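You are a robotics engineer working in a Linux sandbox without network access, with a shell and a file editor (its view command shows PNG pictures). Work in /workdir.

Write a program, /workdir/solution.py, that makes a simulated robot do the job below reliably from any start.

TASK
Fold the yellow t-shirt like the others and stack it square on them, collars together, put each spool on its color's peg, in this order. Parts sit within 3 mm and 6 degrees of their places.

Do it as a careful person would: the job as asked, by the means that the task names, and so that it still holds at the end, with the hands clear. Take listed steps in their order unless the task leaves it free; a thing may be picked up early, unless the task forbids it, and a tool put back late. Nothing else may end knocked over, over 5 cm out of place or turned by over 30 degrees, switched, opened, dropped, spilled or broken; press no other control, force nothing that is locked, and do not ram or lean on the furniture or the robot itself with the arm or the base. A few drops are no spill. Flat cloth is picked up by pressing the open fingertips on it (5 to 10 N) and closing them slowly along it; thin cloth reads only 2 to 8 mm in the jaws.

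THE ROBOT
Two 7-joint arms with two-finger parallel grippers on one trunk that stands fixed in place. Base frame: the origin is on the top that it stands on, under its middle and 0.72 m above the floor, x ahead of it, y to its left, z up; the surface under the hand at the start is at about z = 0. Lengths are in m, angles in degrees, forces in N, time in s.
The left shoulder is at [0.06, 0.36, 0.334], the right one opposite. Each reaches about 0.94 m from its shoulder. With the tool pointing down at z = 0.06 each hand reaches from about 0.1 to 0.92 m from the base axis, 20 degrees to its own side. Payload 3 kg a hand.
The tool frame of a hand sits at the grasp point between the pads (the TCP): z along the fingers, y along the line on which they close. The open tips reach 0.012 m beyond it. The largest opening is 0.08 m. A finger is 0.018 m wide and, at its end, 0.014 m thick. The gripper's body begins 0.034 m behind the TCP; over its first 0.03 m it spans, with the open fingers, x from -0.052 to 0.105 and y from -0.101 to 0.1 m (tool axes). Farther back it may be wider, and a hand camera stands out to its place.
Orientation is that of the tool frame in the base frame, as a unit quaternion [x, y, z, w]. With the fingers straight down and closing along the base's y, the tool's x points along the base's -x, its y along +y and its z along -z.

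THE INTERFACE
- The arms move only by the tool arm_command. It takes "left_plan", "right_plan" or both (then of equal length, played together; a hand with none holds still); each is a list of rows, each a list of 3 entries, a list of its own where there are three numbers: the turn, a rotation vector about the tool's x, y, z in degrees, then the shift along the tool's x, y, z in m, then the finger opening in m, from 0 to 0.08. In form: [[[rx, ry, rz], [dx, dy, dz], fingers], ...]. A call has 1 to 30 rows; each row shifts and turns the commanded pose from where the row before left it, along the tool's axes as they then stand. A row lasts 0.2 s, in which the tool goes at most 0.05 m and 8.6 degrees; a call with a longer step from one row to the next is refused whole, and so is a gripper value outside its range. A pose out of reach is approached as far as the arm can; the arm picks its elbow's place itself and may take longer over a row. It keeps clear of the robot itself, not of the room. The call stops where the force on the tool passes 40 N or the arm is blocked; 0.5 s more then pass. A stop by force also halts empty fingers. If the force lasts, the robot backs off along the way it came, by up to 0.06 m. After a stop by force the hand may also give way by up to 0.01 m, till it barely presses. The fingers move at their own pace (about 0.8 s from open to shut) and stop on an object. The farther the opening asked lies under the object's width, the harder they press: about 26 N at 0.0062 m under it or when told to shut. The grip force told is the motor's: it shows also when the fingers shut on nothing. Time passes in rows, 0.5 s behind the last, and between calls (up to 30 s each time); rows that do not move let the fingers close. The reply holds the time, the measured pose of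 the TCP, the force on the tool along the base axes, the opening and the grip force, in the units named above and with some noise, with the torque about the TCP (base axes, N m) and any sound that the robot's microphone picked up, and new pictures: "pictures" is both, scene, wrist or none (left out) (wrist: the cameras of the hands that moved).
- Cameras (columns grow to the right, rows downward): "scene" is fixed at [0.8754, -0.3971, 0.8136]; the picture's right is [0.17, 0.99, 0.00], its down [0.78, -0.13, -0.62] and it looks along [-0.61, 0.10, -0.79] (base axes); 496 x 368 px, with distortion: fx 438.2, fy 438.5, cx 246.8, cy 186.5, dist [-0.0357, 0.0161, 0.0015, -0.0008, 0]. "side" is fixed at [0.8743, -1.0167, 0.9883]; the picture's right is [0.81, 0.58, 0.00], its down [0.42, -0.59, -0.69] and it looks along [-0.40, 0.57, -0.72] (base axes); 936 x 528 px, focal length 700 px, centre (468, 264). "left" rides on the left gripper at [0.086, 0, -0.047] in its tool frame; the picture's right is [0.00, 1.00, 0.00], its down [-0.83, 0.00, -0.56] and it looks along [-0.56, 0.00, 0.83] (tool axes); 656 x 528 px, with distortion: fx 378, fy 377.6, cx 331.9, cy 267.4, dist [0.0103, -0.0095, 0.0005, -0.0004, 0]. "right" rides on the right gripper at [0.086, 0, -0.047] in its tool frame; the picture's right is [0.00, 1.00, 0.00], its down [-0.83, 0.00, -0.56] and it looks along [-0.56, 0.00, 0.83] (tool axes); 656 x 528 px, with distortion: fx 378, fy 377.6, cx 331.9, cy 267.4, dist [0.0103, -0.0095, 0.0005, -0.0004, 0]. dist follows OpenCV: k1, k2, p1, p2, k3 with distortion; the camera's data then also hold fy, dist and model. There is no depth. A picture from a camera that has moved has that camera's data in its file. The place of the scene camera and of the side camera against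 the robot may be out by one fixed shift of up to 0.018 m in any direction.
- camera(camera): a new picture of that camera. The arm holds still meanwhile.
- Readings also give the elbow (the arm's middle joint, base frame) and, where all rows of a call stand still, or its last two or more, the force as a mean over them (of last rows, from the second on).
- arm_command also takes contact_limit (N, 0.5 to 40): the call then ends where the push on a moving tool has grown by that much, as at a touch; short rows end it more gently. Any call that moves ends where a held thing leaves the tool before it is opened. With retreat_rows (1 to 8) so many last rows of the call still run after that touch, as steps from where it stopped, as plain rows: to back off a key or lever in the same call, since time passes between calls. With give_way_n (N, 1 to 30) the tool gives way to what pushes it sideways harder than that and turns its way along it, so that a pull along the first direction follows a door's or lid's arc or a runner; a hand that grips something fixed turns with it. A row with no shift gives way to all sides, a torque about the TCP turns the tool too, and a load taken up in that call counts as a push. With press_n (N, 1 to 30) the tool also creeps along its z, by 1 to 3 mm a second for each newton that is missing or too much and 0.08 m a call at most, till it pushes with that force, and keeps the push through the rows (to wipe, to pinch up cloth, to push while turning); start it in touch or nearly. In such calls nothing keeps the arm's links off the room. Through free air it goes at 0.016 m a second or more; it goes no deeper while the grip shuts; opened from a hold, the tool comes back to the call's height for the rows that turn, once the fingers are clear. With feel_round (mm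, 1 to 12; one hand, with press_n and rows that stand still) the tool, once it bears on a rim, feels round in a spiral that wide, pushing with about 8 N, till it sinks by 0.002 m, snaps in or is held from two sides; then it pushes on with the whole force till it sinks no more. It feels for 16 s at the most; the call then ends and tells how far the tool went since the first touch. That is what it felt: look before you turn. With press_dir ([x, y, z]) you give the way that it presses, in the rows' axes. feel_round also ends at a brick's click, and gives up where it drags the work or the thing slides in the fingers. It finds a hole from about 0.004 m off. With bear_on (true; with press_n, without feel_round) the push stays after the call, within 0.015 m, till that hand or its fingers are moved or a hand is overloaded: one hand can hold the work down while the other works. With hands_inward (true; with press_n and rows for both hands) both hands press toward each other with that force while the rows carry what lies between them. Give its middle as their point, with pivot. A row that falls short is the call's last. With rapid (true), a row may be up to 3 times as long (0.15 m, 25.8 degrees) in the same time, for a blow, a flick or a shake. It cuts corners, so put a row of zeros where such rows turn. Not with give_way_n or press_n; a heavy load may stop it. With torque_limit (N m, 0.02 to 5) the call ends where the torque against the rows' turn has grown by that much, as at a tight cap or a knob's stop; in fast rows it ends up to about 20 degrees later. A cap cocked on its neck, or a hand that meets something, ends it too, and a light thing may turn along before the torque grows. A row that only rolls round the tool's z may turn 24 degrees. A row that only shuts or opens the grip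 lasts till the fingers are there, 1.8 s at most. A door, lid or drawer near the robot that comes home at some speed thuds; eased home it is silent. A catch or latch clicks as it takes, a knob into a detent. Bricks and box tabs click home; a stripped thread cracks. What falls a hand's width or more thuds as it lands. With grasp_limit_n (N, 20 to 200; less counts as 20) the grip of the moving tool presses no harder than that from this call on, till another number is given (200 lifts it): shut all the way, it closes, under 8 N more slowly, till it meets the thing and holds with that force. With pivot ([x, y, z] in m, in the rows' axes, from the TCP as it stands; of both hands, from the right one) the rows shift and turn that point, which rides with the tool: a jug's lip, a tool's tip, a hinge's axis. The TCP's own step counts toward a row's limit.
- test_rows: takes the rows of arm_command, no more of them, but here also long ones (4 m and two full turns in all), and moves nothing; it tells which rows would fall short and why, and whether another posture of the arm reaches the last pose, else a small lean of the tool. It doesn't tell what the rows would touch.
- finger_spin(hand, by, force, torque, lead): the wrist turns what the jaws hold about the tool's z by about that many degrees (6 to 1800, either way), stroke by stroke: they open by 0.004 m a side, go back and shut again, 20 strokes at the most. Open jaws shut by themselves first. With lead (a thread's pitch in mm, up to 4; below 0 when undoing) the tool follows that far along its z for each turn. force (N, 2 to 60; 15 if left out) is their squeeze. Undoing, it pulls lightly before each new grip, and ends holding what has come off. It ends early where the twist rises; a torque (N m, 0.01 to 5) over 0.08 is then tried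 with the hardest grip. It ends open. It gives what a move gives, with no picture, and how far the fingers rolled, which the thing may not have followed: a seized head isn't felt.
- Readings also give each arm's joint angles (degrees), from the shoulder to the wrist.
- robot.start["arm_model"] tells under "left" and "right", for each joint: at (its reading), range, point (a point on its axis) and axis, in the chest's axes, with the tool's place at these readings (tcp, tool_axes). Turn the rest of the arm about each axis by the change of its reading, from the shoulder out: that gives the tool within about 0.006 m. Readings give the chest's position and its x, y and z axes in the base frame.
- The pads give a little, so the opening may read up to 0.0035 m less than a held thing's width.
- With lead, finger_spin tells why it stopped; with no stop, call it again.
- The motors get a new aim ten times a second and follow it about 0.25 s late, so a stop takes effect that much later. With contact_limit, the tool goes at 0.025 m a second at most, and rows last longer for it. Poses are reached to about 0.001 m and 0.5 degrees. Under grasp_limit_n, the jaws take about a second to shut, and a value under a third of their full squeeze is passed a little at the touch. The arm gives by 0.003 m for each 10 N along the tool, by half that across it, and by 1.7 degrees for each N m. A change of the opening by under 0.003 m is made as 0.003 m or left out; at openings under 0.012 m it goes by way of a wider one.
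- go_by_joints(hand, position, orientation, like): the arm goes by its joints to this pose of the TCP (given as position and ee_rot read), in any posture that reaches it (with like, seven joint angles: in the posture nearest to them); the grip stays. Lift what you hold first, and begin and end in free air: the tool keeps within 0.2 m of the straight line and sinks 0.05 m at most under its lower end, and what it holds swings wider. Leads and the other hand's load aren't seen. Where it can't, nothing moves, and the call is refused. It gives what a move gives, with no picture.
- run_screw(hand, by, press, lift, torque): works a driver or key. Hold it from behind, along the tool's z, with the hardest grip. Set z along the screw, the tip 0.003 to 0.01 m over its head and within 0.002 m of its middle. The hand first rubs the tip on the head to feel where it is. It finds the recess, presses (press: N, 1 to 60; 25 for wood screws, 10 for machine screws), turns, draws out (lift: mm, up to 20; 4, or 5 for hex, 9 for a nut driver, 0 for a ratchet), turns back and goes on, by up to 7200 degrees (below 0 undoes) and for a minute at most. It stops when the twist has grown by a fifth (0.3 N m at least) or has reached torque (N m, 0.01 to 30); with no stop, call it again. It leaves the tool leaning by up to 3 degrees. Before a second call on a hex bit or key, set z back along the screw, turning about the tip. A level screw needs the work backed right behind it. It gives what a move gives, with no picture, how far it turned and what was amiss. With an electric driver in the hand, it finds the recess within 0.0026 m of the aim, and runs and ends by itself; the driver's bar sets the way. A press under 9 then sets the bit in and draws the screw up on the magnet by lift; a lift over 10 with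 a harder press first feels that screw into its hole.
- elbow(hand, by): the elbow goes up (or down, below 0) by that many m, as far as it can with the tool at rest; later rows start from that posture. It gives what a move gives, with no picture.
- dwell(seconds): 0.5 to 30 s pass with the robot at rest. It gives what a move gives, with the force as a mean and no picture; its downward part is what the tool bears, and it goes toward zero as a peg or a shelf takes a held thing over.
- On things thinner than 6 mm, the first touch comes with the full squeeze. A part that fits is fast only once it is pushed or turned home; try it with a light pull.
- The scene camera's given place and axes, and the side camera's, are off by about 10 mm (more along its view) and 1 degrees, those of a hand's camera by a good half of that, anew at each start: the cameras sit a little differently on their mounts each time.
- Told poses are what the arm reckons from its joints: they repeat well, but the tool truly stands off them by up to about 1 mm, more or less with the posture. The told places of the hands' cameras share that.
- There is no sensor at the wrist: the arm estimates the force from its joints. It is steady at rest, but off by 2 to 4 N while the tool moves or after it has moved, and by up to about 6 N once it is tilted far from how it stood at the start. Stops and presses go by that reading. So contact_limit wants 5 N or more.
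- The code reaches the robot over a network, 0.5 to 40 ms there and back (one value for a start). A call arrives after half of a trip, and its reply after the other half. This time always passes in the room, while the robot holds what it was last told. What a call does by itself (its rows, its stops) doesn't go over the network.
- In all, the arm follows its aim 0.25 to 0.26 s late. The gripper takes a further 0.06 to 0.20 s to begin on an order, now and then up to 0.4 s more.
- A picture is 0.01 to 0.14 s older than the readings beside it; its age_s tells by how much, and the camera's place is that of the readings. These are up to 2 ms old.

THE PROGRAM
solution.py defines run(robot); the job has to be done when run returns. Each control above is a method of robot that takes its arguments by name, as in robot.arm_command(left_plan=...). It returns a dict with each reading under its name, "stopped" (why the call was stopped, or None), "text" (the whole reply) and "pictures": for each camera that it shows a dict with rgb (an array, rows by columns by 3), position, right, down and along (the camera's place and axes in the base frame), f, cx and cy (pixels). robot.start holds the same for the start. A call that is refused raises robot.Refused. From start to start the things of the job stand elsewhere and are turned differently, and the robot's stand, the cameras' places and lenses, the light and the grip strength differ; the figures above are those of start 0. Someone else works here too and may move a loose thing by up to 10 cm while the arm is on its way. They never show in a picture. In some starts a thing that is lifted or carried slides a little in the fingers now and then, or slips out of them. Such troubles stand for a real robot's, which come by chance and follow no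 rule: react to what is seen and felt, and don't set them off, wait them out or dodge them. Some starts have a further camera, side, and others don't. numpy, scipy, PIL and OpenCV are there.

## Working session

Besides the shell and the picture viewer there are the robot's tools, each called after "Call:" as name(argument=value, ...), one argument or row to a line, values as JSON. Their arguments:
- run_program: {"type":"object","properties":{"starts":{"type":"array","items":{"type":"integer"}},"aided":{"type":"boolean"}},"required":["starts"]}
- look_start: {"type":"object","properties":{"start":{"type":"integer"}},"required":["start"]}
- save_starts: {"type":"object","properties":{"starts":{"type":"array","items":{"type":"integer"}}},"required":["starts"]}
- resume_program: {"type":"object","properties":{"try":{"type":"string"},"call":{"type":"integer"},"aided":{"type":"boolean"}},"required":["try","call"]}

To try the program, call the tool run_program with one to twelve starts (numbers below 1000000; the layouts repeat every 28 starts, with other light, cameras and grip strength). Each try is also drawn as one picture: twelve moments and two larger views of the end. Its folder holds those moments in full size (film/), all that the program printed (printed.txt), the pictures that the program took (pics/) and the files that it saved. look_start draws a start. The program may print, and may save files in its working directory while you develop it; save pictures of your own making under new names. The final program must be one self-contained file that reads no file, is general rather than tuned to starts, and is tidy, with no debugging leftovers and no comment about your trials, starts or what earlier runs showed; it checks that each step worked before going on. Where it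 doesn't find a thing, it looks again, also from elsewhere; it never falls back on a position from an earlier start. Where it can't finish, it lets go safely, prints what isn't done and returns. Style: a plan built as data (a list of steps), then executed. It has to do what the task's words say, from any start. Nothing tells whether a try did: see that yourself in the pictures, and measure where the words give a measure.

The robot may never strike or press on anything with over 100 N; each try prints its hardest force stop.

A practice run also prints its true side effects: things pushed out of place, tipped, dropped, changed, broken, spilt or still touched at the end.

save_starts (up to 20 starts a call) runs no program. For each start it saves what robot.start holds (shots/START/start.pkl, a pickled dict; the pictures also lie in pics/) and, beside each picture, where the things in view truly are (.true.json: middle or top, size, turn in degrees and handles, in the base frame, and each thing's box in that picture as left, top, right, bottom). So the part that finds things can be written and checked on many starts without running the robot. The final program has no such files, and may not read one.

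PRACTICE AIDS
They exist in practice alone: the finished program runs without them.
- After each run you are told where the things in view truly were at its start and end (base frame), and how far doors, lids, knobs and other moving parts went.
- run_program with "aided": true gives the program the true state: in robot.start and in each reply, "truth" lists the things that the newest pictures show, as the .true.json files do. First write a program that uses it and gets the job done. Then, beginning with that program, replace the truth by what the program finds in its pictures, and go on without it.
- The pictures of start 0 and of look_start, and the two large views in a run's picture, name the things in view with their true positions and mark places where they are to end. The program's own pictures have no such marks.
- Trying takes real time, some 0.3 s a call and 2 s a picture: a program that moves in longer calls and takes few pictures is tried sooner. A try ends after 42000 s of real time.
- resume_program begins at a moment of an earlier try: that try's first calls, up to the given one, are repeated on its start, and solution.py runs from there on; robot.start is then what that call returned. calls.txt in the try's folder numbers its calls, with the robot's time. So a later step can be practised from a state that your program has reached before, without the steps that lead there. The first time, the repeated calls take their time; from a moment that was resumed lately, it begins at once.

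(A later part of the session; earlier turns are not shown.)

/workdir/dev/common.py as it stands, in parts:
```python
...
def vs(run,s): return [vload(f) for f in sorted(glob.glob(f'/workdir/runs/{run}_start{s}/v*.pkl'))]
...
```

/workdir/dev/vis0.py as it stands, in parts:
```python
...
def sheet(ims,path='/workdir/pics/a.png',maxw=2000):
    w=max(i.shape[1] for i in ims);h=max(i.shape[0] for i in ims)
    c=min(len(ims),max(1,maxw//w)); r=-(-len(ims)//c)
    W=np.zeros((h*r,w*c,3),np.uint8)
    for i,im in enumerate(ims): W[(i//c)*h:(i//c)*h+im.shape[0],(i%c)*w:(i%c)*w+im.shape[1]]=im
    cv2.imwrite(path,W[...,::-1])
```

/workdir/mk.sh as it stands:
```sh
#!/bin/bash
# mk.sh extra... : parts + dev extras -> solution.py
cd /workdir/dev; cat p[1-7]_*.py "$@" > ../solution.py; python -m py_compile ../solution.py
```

Call:
run_program(
  starts=[0,4,13,22],
  aided=true,
)

```text
start 0: the program ran to its end; ended at 47 s after 45 calls; force stops 0; side effects: reel white is still touched; picture: runs/014_start0/film.png
truly, at the start (base frame, m): yellow t-shirt middle [0.356, -0.155, 0.002], its own corners (two of the hem, then the upper outer ends) [[0.587, 0.012, 0.002], [0.588, -0.321, 0.002], [0.241, -0.407, 0.003], [0.241, 0.097, 0.003]], the middle of its top edge [0.153, -0.155, 0.002], 100% lying open; red darning spool middle [0.464, -0.394, 0.022], turned 51.0 degrees; green darning spool middle [0.381, -0.367, 0.022], turned 131.0 degrees; white darning spool middle [0.436, -0.514, 0.022], turned 121.0 degrees; blue darning spool middle [0.53, -0.477, 0.022], turned -44.0 degrees; orange darning spool middle [0.394, -0.683, 0.022], turned -78.0 degrees; purple darning spool middle [0.517, -0.661, 0.022], turned -88.0 degrees; spool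 peg board middle [0.28, -0.54, 0.029], turned 90.0 degrees; folded blue t-shirt middle [0.449, 0.257, 0.031], turned 111.0 degrees; folded green t-shirt middle [0.446, 0.264, 0.01], turned 109.0 degrees
truly, at the end (base frame, m): yellow t-shirt middle [0.356, -0.155, 0.002], its own corners (two of the hem, then the upper outer ends) [[0.587, 0.012, 0.002], [0.588, -0.321, 0.002], [0.241, -0.407, 0.003], [0.241, 0.097, 0.003]], the middle of its top edge [0.153, -0.155, 0.002], 100% lying open; red darning spool middle [0.464, -0.394, 0.022], turned 51.0 degrees; green darning spool middle [0.381, -0.367, 0.022], turned 131.0 degrees; white darning spool middle [0.436, -0.513, 0.022], turned 120.0 degrees; blue darning spool middle [0.53, -0.477, 0.022], turned -44.0 degrees; orange darning spool middle [0.394, -0.683, 0.022], turned -78.0 degrees; purple darning spool middle [0.517, -0.661, 0.022], turned -88.0 degrees; spool peg board middle [0.28, -0.54, 0.029], turned 90.0 degrees; folded blue t-shirt middle [0.449, 0.257, 0.031], turned 111.0 degrees; folded green t-shirt middle [0.446, 0.264, 0.01], turned 109.0 degrees
  !! white t=46 the spool is not in the fingers

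start 4: the program ran to its end; ended at 51 s after 45 calls; force stops 0; side effects: reel white is still touched; picture: runs/014_start4/film.png
truly, at the start (base frame, m): yellow t-shirt middle [0.356, -0.055, 0.002], its own corners (two of the hem, then the upper outer ends) [[0.587, 0.112, 0.002], [0.588, -0.221, 0.002], [0.241, -0.307, 0.003], [0.241, 0.197, 0.003]], the middle of its top edge [0.153, -0.055, 0.002], 100% lying open; red darning spool middle [0.297, -0.572, 0.022], turned -10.0 degrees; green darning spool middle [0.414, -0.278, 0.022], turned -115.0 degrees; white darning spool middle [0.458, -0.509, 0.022], turned -118.0 degrees; blue darning spool middle [0.414, -0.39, 0.022], turned -59.0 degrees; orange darning spool middle [0.388, -0.496, 0.022], turned -176.0 degrees; purple darning spool middle [0.583, -0.278, 0.022], turned -47.0 degrees; spool peg board middle [0.28, -0.44, 0.029], turned 90.0 degrees
truly, at the end (base frame, m): yellow t-shirt middle [0.356, -0.055, 0.002], its own corners (two of the hem, then the upper outer ends) [[0.587, 0.112, 0.002], [0.588, -0.221, 0.002], [0.241, -0.307, 0.003], [0.241, 0.197, 0.003]], the middle of its top edge [0.153, -0.055, 0.002], 100% lying open; red darning spool middle [0.297, -0.572, 0.022], turned -10.0 degrees; green darning spool middle [0.414, -0.278, 0.022], turned -115.0 degrees; white darning spool middle [0.457, -0.509, 0.022], turned -119.0 degrees; blue darning spool middle [0.414, -0.39, 0.022], turned -59.0 degrees; orange darning spool middle [0.388, -0.496, 0.022], turned -176.0 degrees; purple darning spool middle [0.583, -0.278, 0.022], turned -47.0 degrees; spool peg board middle [0.28, -0.44, 0.029], turned 90.0 degrees; folded blue t-shirt middle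 [0.406, 0.348, 0.031], turned 121.0 degrees; folded green t-shirt middle [0.403, 0.36, 0.01], turned 118.0 degrees
  !! white t=50 the spool is not in the fingers

start 13: the program ran to its end; ended at 49 s after 45 calls; force stops 0; side effects: reel red is still touched; picture: runs/014_start13/film.png
truly, at the start (base frame, m): yellow t-shirt middle [0.356, -0.155, 0.002], its own corners (two of the hem, then the upper outer ends) [[0.587, 0.012, 0.002], [0.588, -0.321, 0.002], [0.241, -0.407, 0.003], [0.241, 0.097, 0.003]], the middle of its top edge [0.153, -0.155, 0.002], 100% lying open; red darning spool middle [0.498, -0.409, 0.022], turned 47.0 degrees; green darning spool middle [0.382, -0.528, 0.022], turned 101.0 degrees; white darning spool middle [0.49, -0.603, 0.022], turned -109.0 degrees; blue darning spool middle [0.436, -0.626, 0.022], turned 173.0 degrees; orange darning spool middle [0.563, -0.408, 0.022], turned -101.0 degrees; purple darning spool middle [0.361, -0.408, 0.022], turned 109.0 degrees; spool peg board middle [0.28, -0.54, 0.029], turned 90.0 degrees
truly, at the end (base frame, m): yellow t-shirt middle [0.356, -0.155, 0.002], its own corners (two of the hem, then the upper outer ends) [[0.587, 0.012, 0.002], [0.588, -0.321, 0.002], [0.241, -0.407, 0.003], [0.241, 0.097, 0.003]], the middle of its top edge [0.153, -0.155, 0.002], 100% lying open; red darning spool middle [0.498, -0.409, 0.022], turned 47.0 degrees; green darning spool middle [0.382, -0.528, 0.022], turned 101.0 degrees; white darning spool middle [0.49, -0.603, 0.022], turned -109.0 degrees; blue darning spool middle [0.436, -0.626, 0.022], turned 173.0 degrees; orange darning spool middle [0.563, -0.408, 0.022], turned -101.0 degrees;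 purple darning spool middle [0.361, -0.408, 0.022], turned 109.0 degrees; spool peg board middle [0.28, -0.54, 0.029], turned 90.0 degrees; folded blue t-shirt middle [0.334, 0.218, 0.031], turned 88.0 degrees; folded green t-shirt middle [0.336, 0.229, 0.01], turned 85.0 degrees
  !! red t=48 the spool is not in the fingers

start 22: the program ran to its end; ended at 72 s after 68 calls; force stops 0; side effects: reel green is still touched; picture: runs/014_start22/film.png
truly, at the start (base frame, m): yellow t-shirt middle [0.356, -0.055, 0.002], its own corners (two of the hem, then the upper outer ends) [[0.587, 0.112, 0.002], [0.587, -0.221, 0.002], [0.241, -0.307, 0.003], [0.241, 0.197, 0.003]], the middle of its top edge [0.153, -0.055, 0.002], 100% lying open; red darning spool middle [0.431, -0.301, 0.022], turned 9.0 degrees; green darning spool middle [0.442, -0.441, 0.022], turned -98.0 degrees; white darning spool middle [0.412, -0.356, 0.022], turned 70.0 degrees; blue darning spool middle [0.5, -0.467, 0.022], turned 35.0 degrees; orange darning spool middle [0.535, -0.376, 0.022], turned 108.0 degrees; purple darning spool middle [0.545, -0.302, 0.022], turned -79.0 degrees; spool peg board middle [0.28, -0.44, 0.029], turned 90.0 degrees
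truly, at the end (base frame, m): yellow t-shirt middle [0.356, -0.055, 0.002], its own corners (two of the hem, then the upper outer ends) [[0.587, 0.112, 0.002], [0.587, -0.221, 0.002], [0.241, -0.307, 0.003], [0.241, 0.197, 0.003]], the middle of its top edge [0.153, -0.055, 0.002], 100% lying open; red darning spool middle [0.248, -0.494, 0.044], turned 19.0 degrees; green darning spool middle [0.442, -0.442, 0.022], turned -97.0 degrees; white darning spool middle [0.412, -0.356, 0.022], turned 70.0 degrees; blue darning spool middle [0.5, -0.467, 0.022], turned 35.0 degrees; orange darning spool middle [0.535, -0.376, 0.022], turned 108.0 degrees; purple darning spool middle [0.545, -0.302, 0.022], turned -79.0 degrees; spool peg board middle [0.28, -0.44, 0.029], turned 90.0 degrees; folded blue t-shirt middle [0.369, 0.363, 0.031], turned 95.0 degrees; folded green t-shirt middle [0.367, 0.369, 0.01], turned 92.0 degrees
    red short 0.8 [0.7 0.2] 0.93
  !! green t=71 the spool is not in the fingers
```

```bash
cd /workdir/dev; tail -8 ../runs/014_start22/log.txt | cut -c1-160; cat > t_i.py <<'E'
from common import *
V=vs('014',22); print(len(V))
sheet([v.rgb for v in V[7:]][:12])
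E
python t_i.py
```

```text
chest position: [-0.0, -0.0002, 0.334]
chest axes: [[1.0, 0.0, 0.0], [0.0, 1.0, 0.0], [0.0, 0.0, 1.0]]
stopped in row 1 (right hand): the force on the tool changed by as much as was asked; the commanded pose now lies on the row's line, as far along as the tool go
t=61.9 v15 {} None | r [ 0.2477 -0.4951  0.1192] F=[0.3 0.1 0. ] gap=0.0403 g=0
t=65.6 v16 {} None | r [ 0.4413 -0.4414  0.0811] F=[-0.5  0.1  0.3] gap=0.0433 g=0
t=67.5 v17 {} None | r [ 0.4419 -0.4412  0.0628] F=[-0.3 -1.7  1.1] gap=0.0433 g=0
t=69.1 v17 {'contact_limit': 10} None | r [ 0.4422 -0.4421  0.0366] F=[0.3 0.5 1.4] gap=0.0433 g=0
t=70.4 v17 {} None | r [ 0.4423 -0.4422  0.0366] F=[ 0.1 -0.3  1.3] gap=0.0300 g=37
19
```

View /workdir/pics/a.png

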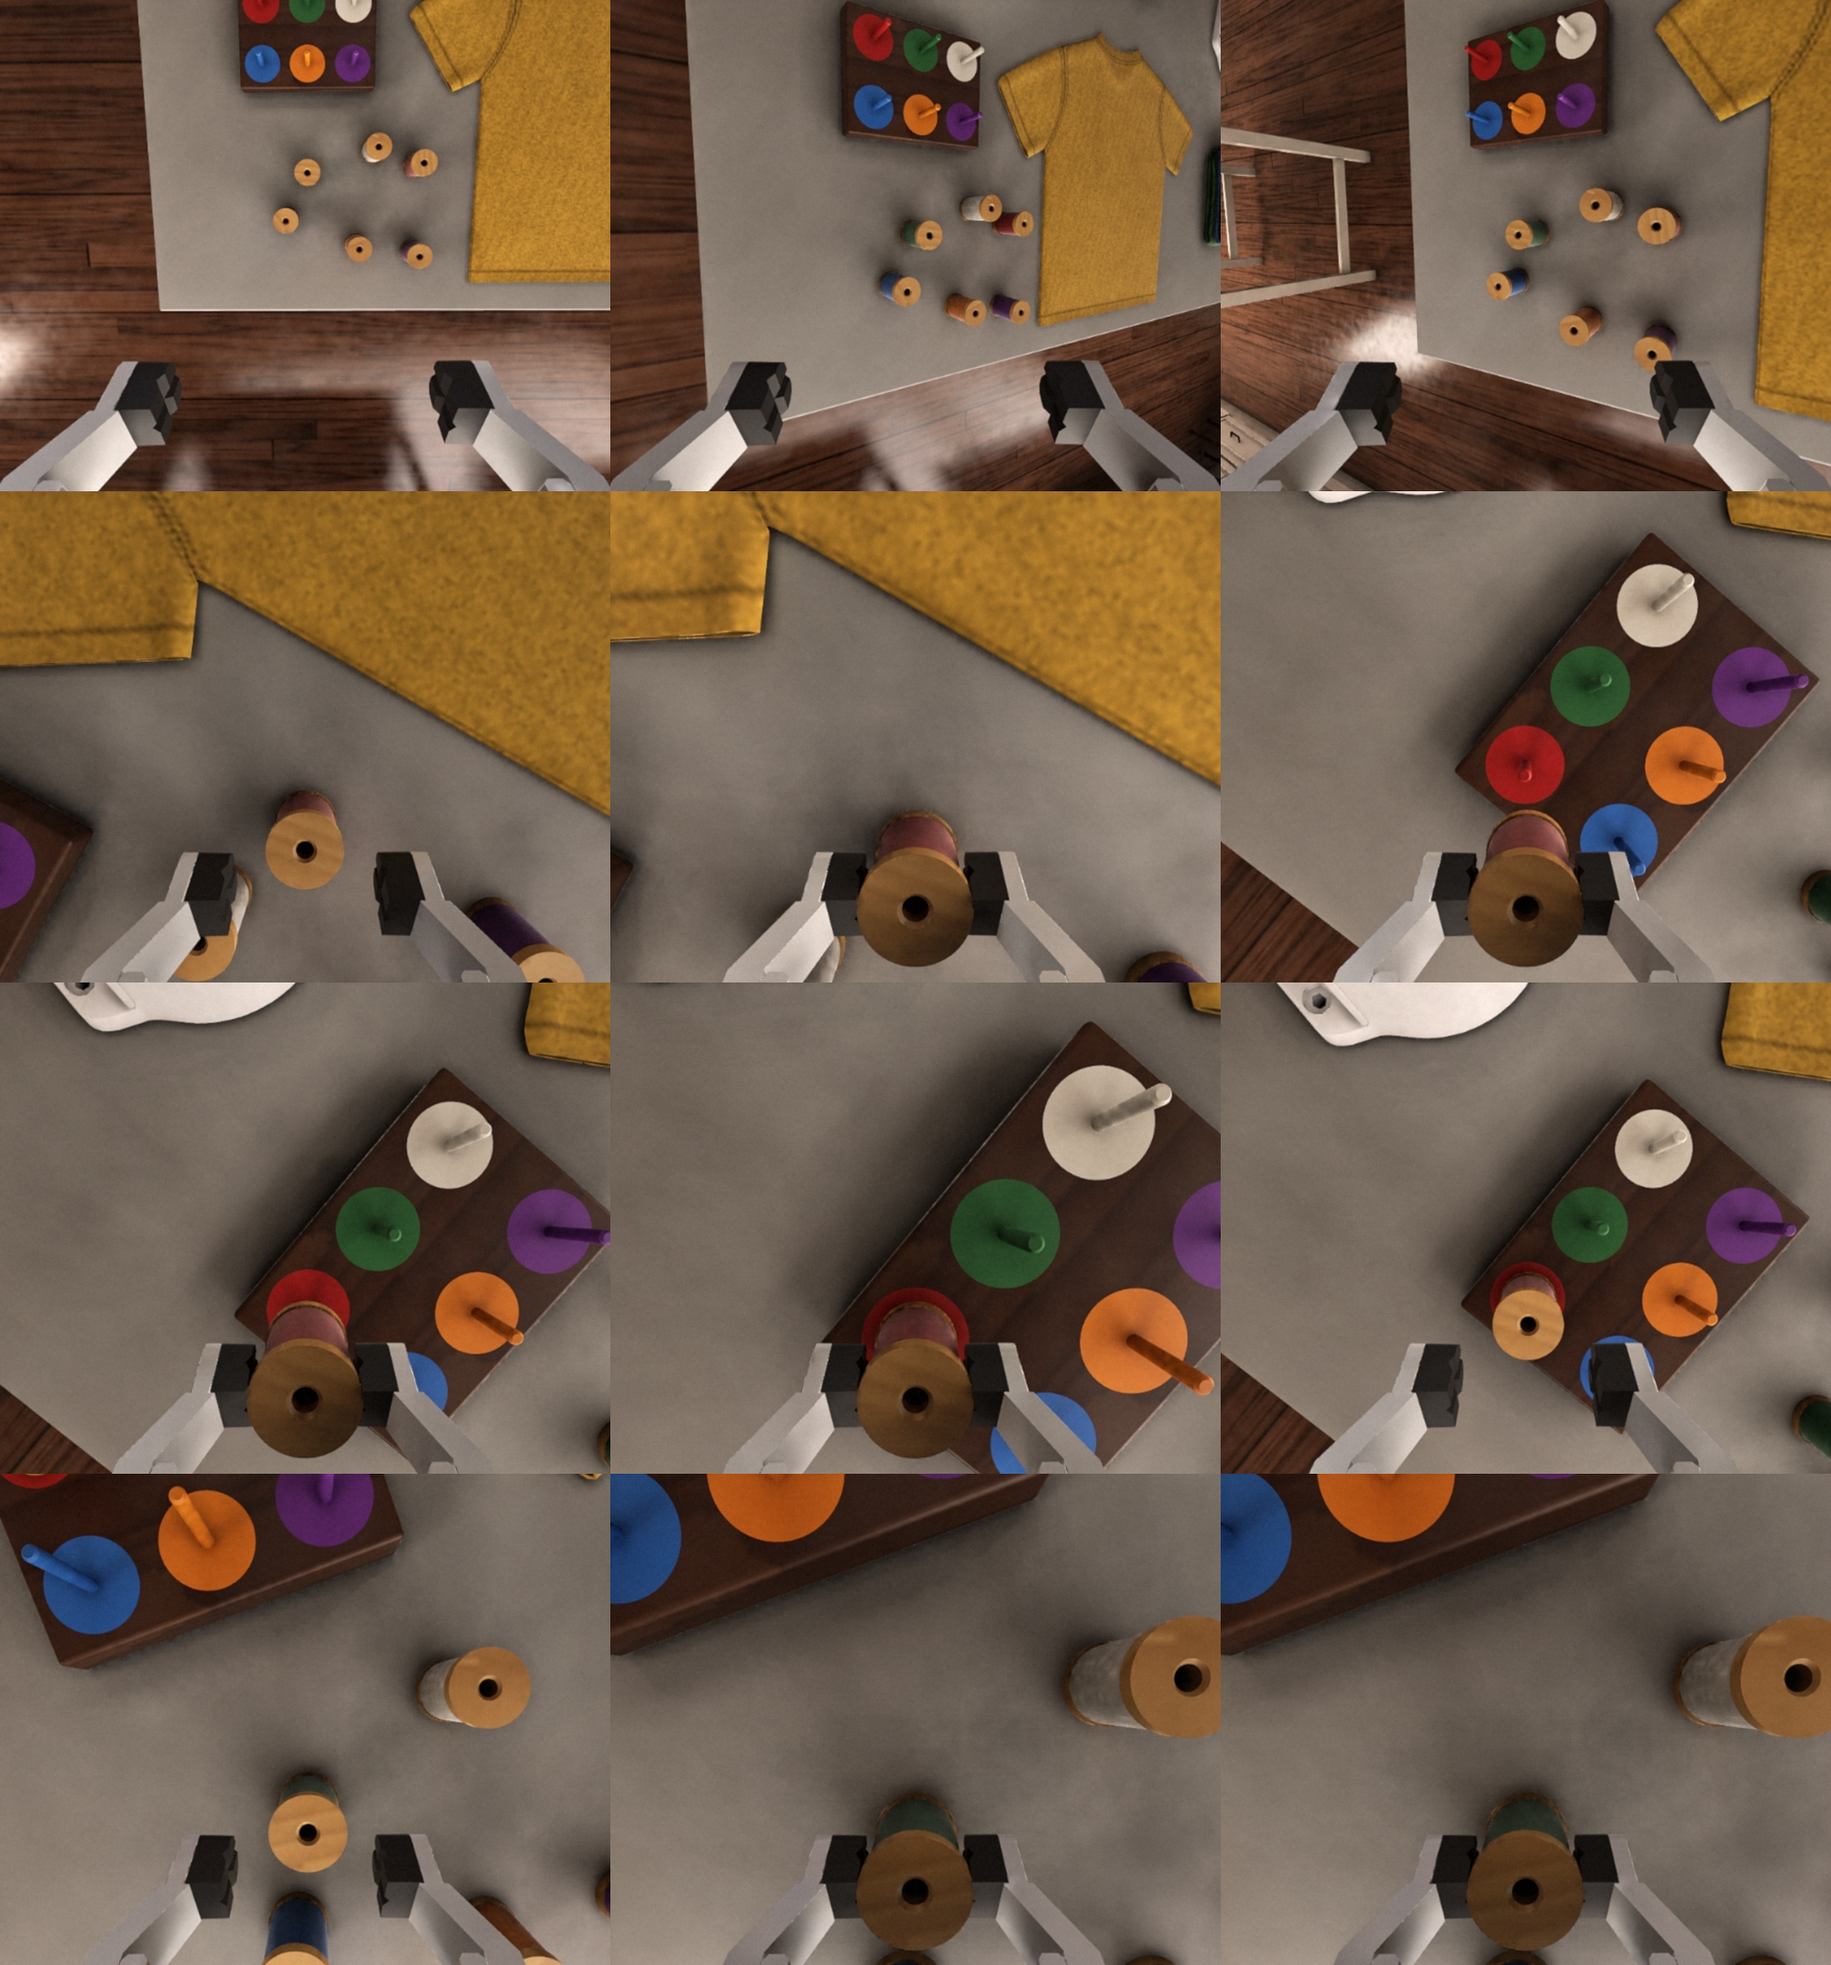

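```bash
cd /workdir/dev && ls -la && wc -l p*.py && cat mk.sh && cat p1_base.py p2_camera.py
```

```text
total 208
drwxr-xr-x 2 agent agent  4096 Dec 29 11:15 .
drwxr-xr-x 8 agent agent  4096 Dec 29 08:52 ..
-rw-r--r-- 1 agent agent 17341 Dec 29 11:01 col.pkl
-rw-r--r-- 1 agent agent  1488 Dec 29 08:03 common.py
-rw-r--r-- 1 agent agent  1069 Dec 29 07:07 dbg.py
-rw-r--r-- 1 agent agent  1933 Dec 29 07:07 dry.py
-rw-r--r-- 1 agent agent  1481 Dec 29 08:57 dry2.py
-rw-r--r-- 1 agent agent   682 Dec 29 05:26 e1.py
-rw-r--r-- 1 agent agent   980 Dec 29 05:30 e2.py
-rw-r--r-- 1 agent agent  2803 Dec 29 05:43 e3.py
-rw-r--r-- 1 agent agent  5138 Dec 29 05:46 e4.py
-rw-r--r-- 1 agent agent  2282 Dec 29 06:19 e5.py
-rw-r--r-- 1 agent agent  1260 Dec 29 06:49 e6.py
-rw-r--r-- 1 agent agent  1465 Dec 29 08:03 e7.py
-rw-r--r-- 1 agent agent  1116 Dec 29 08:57 e8.py
-rw-r--r-- 1 agent agent   666 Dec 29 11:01 e9.py
-rw-r--r-- 1 agent agent  1122 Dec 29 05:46 ids.py
-rw-r--r-- 1 agent agent  1917 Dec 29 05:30 kin.py
-rw-r--r-- 1 agent agent  3655 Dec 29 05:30 lib0.py
-rw-r--r-- 1 agent agent  1813 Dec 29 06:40 mounts.pkl
-rw-r--r-- 1 agent agent  2410 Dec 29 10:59 p1_base.py
-rw-r--r-- 1 agent agent  7007 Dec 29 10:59 p2_camera.py
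-rw-r--r-- 1 agent agent  4741 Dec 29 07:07 p3_rig.py
-rw-r--r-- 1 agent agent  5060 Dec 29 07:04 p4_cloth.py
-rw-r--r-- 1 agent agent 13504 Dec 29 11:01 p5_fold.py
-rw-r--r-- 1 agent agent  5272 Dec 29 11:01 p6_parts.py
-rw-r--r-- 1 agent agent  7543 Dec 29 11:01 p7_spools.py
-rw-r--r-- 1 agent agent   731 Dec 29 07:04 t_a.py
-rw-r--r-- 1 agent agent   298 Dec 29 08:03 t_b.py
-rw-r--r-- 1 agent agent   690 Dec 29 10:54 t_c.py
-rw-r--r-- 1 agent agent   960 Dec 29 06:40 t_cal.py
-rw-r--r-- 1 agent agent   712 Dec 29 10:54 t_d.py
-rw-r--r-- 1 agent agent   114 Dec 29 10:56 t_e.py
-rw-r--r-- 1 agent agent   285 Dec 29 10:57 t_f.py
-rw-r--r-- 1 agent agent  1287 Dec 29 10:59 t_g.py
-rw-r--r-- 1 agent agent  1184 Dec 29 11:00 t_h.py
-rw-r--r-- 1 agent agent    86 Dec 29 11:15 t_i.py
-rw-r--r-- 1 agent agent   795 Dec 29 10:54 t_pk.py
-rw-r--r-- 1 agent agent  1902 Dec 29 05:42 vis0.py
   75 p1_base.py
  142 p2_camera.py
   97 p3_rig.py
  122 p4_cloth.py
  267 p5_fold.py
  114 p6_parts.py
  144 p7_spools.py
  961 totalcat: mk.sh: No such file or directory
```

```bash
cd /workdir/dev && cat p3_rig.py p4_cloth.py
```

```text
# ---------------------------------------------------------------- motion

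def tip_at(point, rotation, opening=None):
    """The pose that puts the fingertips on a point."""
    return Pose(point - rotation.apply([0, 0, TIP]), rotation, opening)


def aimed_at(point, away, rotation):
    """The pose from which the hand camera looks straight at a point from that far away."""
    return Pose(point - rotation.apply(LENS_PLACE + away * LENS_AXIS), rotation, FULL_OPENING)


def overlooking(point, height, yaw=0.0):
    """The pose that holds the hand camera that high over a point, with the fingers out of the way."""
    rotation = down(yaw, 25)
    return Pose(at_height(point, height) - rotation.apply(LENS_PLACE), rotation, FULL_OPENING)


class Rig:
    """The two arms with their cameras. A path is a list of poses; the hands' paths are played in step."""

    ROWS_PER_CALL = 30

    def __init__(self, robot):
        self.robot, self.reply = robot, robot.start
        self.asked = dict.fromkeys(HANDS, FULL_OPENING)
        self.mounts = {hand: np.zeros(6) for hand in HANDS}

    def pose(self, hand):
        return Pose(np.array(self.reply[hand + "_position"]), Rotation.from_quat(self.reply[hand + "_ee_rot"]),
                    self.reply[hand + "_finger_gap"])

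    def shifted(self, hand, shift, opening=None):
        return Pose(self.pose(hand).position + shift, opening=opening)

    def rows(self, paths, step, turn):
        """The rows of each hand, with at most that step and turn in a row."""
        now = {hand: replace(self.pose(hand), opening=self.asked[hand]) for hand in paths}
        plans = {hand: [] for hand in paths}
        for poses in itertools.zip_longest(*paths.values(), fillvalue=Pose()):
            goals = {hand: pose.completed(now[hand]) for hand, pose in zip(paths, poses)}
            shifts = {hand: goals[hand].position - now[hand].position for hand in paths}
            turns = {hand: (now[hand].rotation.inv() * goals[hand].rotation).as_rotvec(degrees=True) for hand in paths}
            count = max(1, *(math.ceil(max(np.linalg.norm(shifts[hand]) / step, np.linalg.norm(turns[hand]) / turn))
                             for hand in paths))
            for hand, index in itertools.product(paths, range(count)):
                facing = now[hand].rotation * Rotation.from_rotvec(turns[hand] * index / count, degrees=True)
                opening = np.interp(index + 1, [0, count], [now[hand].opening, goals[hand].opening])
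                plans[hand].append([(turns[hand] / count).tolist(), facing.inv().apply(shifts[hand] / count).tolist(),
                                    float(np.clip(opening, 0, FULL_OPENING))])
            now = goals
        return plans

    def attempt(self, paths, step=0.045, **options):
        """Follow the paths; returns why the arms ended early, or None."""
        plans = self.rows(paths, step, turn=8.0)
        for first in range(0, max(map(len, plans.values())), self.ROWS_PER_CALL):
            part = {hand: rows[first:first + self.ROWS_PER_CALL] for hand, rows in plans.items()}
            self.reply = self.robot.arm_command(**{hand + "_plan": rows for hand, rows in part.items()}, **options)
            self.asked.update({hand: rows[-1][2] for hand, rows in part.items()})
            if self.reply["stopped"]:
                return self.reply["stopped"]
            if "out of reach" in self.reply["text"]:
                return "a pose is out of reach"
        return None

    def move(self, paths, step=0.045, **options):
        trouble = self.attempt(paths, step, **options)
        if trouble:
            raise StepFailed(trouble)

    def can_follow(self, paths):
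        plans = self.rows(paths, step=0.3, turn=45.0)
        reply = self.robot.test_rows(**{hand + "_plan": rows for hand, rows in plans.items()})
        return "fall short" not in reply["text"]

    def look(self, hand):
        self.reply = self.robot.dwell(seconds=0.5)
        return View(self.robot.camera(camera=hand)["pictures"][hand], self.pose(hand), self.mounts[hand])

    def search(self, hand, poses, find):
        """Look from one pose after another till find makes something of the view."""
        for pose in poses:
            self.attempt({hand: [pose]})
            try:
                return find(self.look(hand))
            except NotSeen as error:
                missing = error
        raise missing


def lookouts(point, height):
    """Poses to look at a point from: straight over it first, then from higher up and from round about."""
    shifts = [(0, 0, 0), (0.03, 0, 0.08), (0.04, 0.1, 0.08), (0.04, -0.1, 0.08), (0.12, 0, 0.05)]
    return [overlooking(point + shift, height + shift[2]) for shift in np.array(shifts)]


# ---------------------------------------------------------------- finding the shirts

class Outline:
    """The outline of the largest patch of a mask on a plan."""

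    def __init__(self, plan, mask):
        patches = contours_of(cv2.morphologyEx((mask & plan.seen).astype(np.uint8), cv2.MORPH_OPEN, disc(2)))
        if not patches or cv2.contourArea(patches[0]) * plan.cell ** 2 < 0.004:
            raise NotSeen("no garment is in view")
        self.plan, self.mask = plan, filled(patches[0], mask.shape)
        self.area = self.mask.sum() * plan.cell ** 2
        self.edge = plan.points(patches[0][:, 0])
        self.centre = plan.points(np.argwhere(self.mask).mean(axis=0)[::-1])
        in_sight = cv2.erode(plan.seen.astype(np.uint8), disc(3), borderValue=0)
        self.cut = (in_sight[patches[0][:, 0, 1], patches[0][:, 0, 0]] == 0).sum() > 25

    def whole(self):
        if self.cut:
            raise NotSeen("a garment is partly out of view")
        return self

    def mirror_frame(self, angles):
        """The frame on the outline's centre whose heading is its best axis of symmetry."""
        tree = KDTree(self.edge[:, :2])

        def lopsidedness(angle):
            frame = Frame(self.centre, angle)
            s, t = frame.local(self.edge[::3]).T
            return np.minimum(tree.query(frame.point(s[:, None], -t[:, None])[:, :2])[0], 0.01).mean()

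        return Frame(self.centre, min(angles, key=lopsidedness))

    def bounds(self, frame):
        """The least and the greatest s and t."""
        local = frame.local(self.edge)
        return local.min(axis=0), local.max(axis=0)

    def across(self, frame, s):
        """The t of the right and of the left edge at s."""
        local = frame.local(self.edge)
        t = local[np.abs(local[:, 0] - s) < 0.002, 1]
        if len(t) < 2:
            raise NotSeen("a garment is shorter than expected")
        return t.min(), t.max()


def yellow_outline(view, centre, z=CLOTH_HEIGHT, size=(0.7, 0.8)):
    plan = Plan(view, centre, size, z)
    return Outline(plan, is_yellow(plan.hsv))


@dataclass
class Shirt:
    """The shirt as it lay spread out; s runs from the collar to the hem."""
    frame: Frame
    length: float
    half_width: float
    sleeve_s: float
    sleeve_reach: float


def find_shirt(view, centre):
    outline = yellow_outline(view, centre).whole()
    frame = outline.mirror_frame(np.arange(-45, 45, 0.25))
    (collar, right), (hem, left) = outline.bounds(frame)
    frame = Frame(frame.point(collar, (left + right) / 2), frame.angle)
    local = frame.local(outline.edge)
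    shirt = Shirt(frame, hem - collar, np.ptp(outline.across(frame, 0.85 * (hem - collar))) / 2,
                  local[local[:, 1].argmax(), 0], (left - right) / 2)
    if shirt.sleeve_s > shirt.length / 2 or shirt.sleeve_reach < 1.2 * shirt.half_width:
        raise NotSeen("no shirt lies spread out with its collar toward the robot")
    return shirt


@dataclass
class Pile:
    """The top shirt of the pile; s runs from its middle away from the collar."""
    frame: Frame
    length: float
    width: float
    height: float


def pile_outline(view, centre, z):
    """The outline of the patch of one colour, other than yellow, that is shaped like a folded shirt."""
    plan = Plan(view, centre, (0.6, 0.6), z)
    coloured = plan.seen & (plan.hsv[..., 1] > 75) & (plan.hsv[..., 2] > 20) & ~is_yellow(plan.hsv)
    hue = plan.hsv[..., 0].astype(int)
    for band in np.argsort(-np.bincount(hue[coloured] // 10, minlength=18))[:4]:
        mask = coloured & (np.abs((hue - 10 * band + 85) % 180 - 90) < 16)
        patches = contours_of(cv2.morphologyEx(mask.astype(np.uint8), cv2.MORPH_OPEN, disc(2)))
        if patches:
            hull = cv2.convexHull(patches[0])
            narrow, long = sorted(np.array(cv2.minAreaRect(hull)[1]) * plan.cell)
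            if 0.12 < narrow and long < 0.34 and cv2.contourArea(hull) * plan.cell ** 2 > 0.85 * narrow * long:
                outline = Outline(plan, filled(hull, mask.shape))
                if not outline.cut:
                    return outline
    raise NotSeen("no pile is in view")


def level_of(first, second, centre):
    """The height at which two views of the cloth round a point agree best."""
    def agreement(z):
        a, b = (weave(Plan(view, centre, (0.14, 0.14), z)) for view in (first, second))
        return np.corrcoef(a.ravel(), b.ravel())[0, 1]

    return max(np.arange(0.01, 0.12, 0.002), key=agreement)


def find_pile(view, centre, height):
    outline = pile_outline(view, centre, height)
    frame = outline.mirror_frame(np.arange(-90, 90, 0.5))
    low, high = outline.bounds(frame)
    frame = Frame(frame.point(*(low + high) / 2), frame.angle)
    s, t = frame.local(outline.plan.points(np.argwhere(outline.mask)[:, ::-1])).T
    brightness = outline.plan.hsv[..., 2][outline.mask]
    if brightness[s < -0.05].mean() > brightness[s > 0.05].mean():     # the collar makes its end the darker one
        frame.angle += 180
    return Pile(frame, *(high - low), height)
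```

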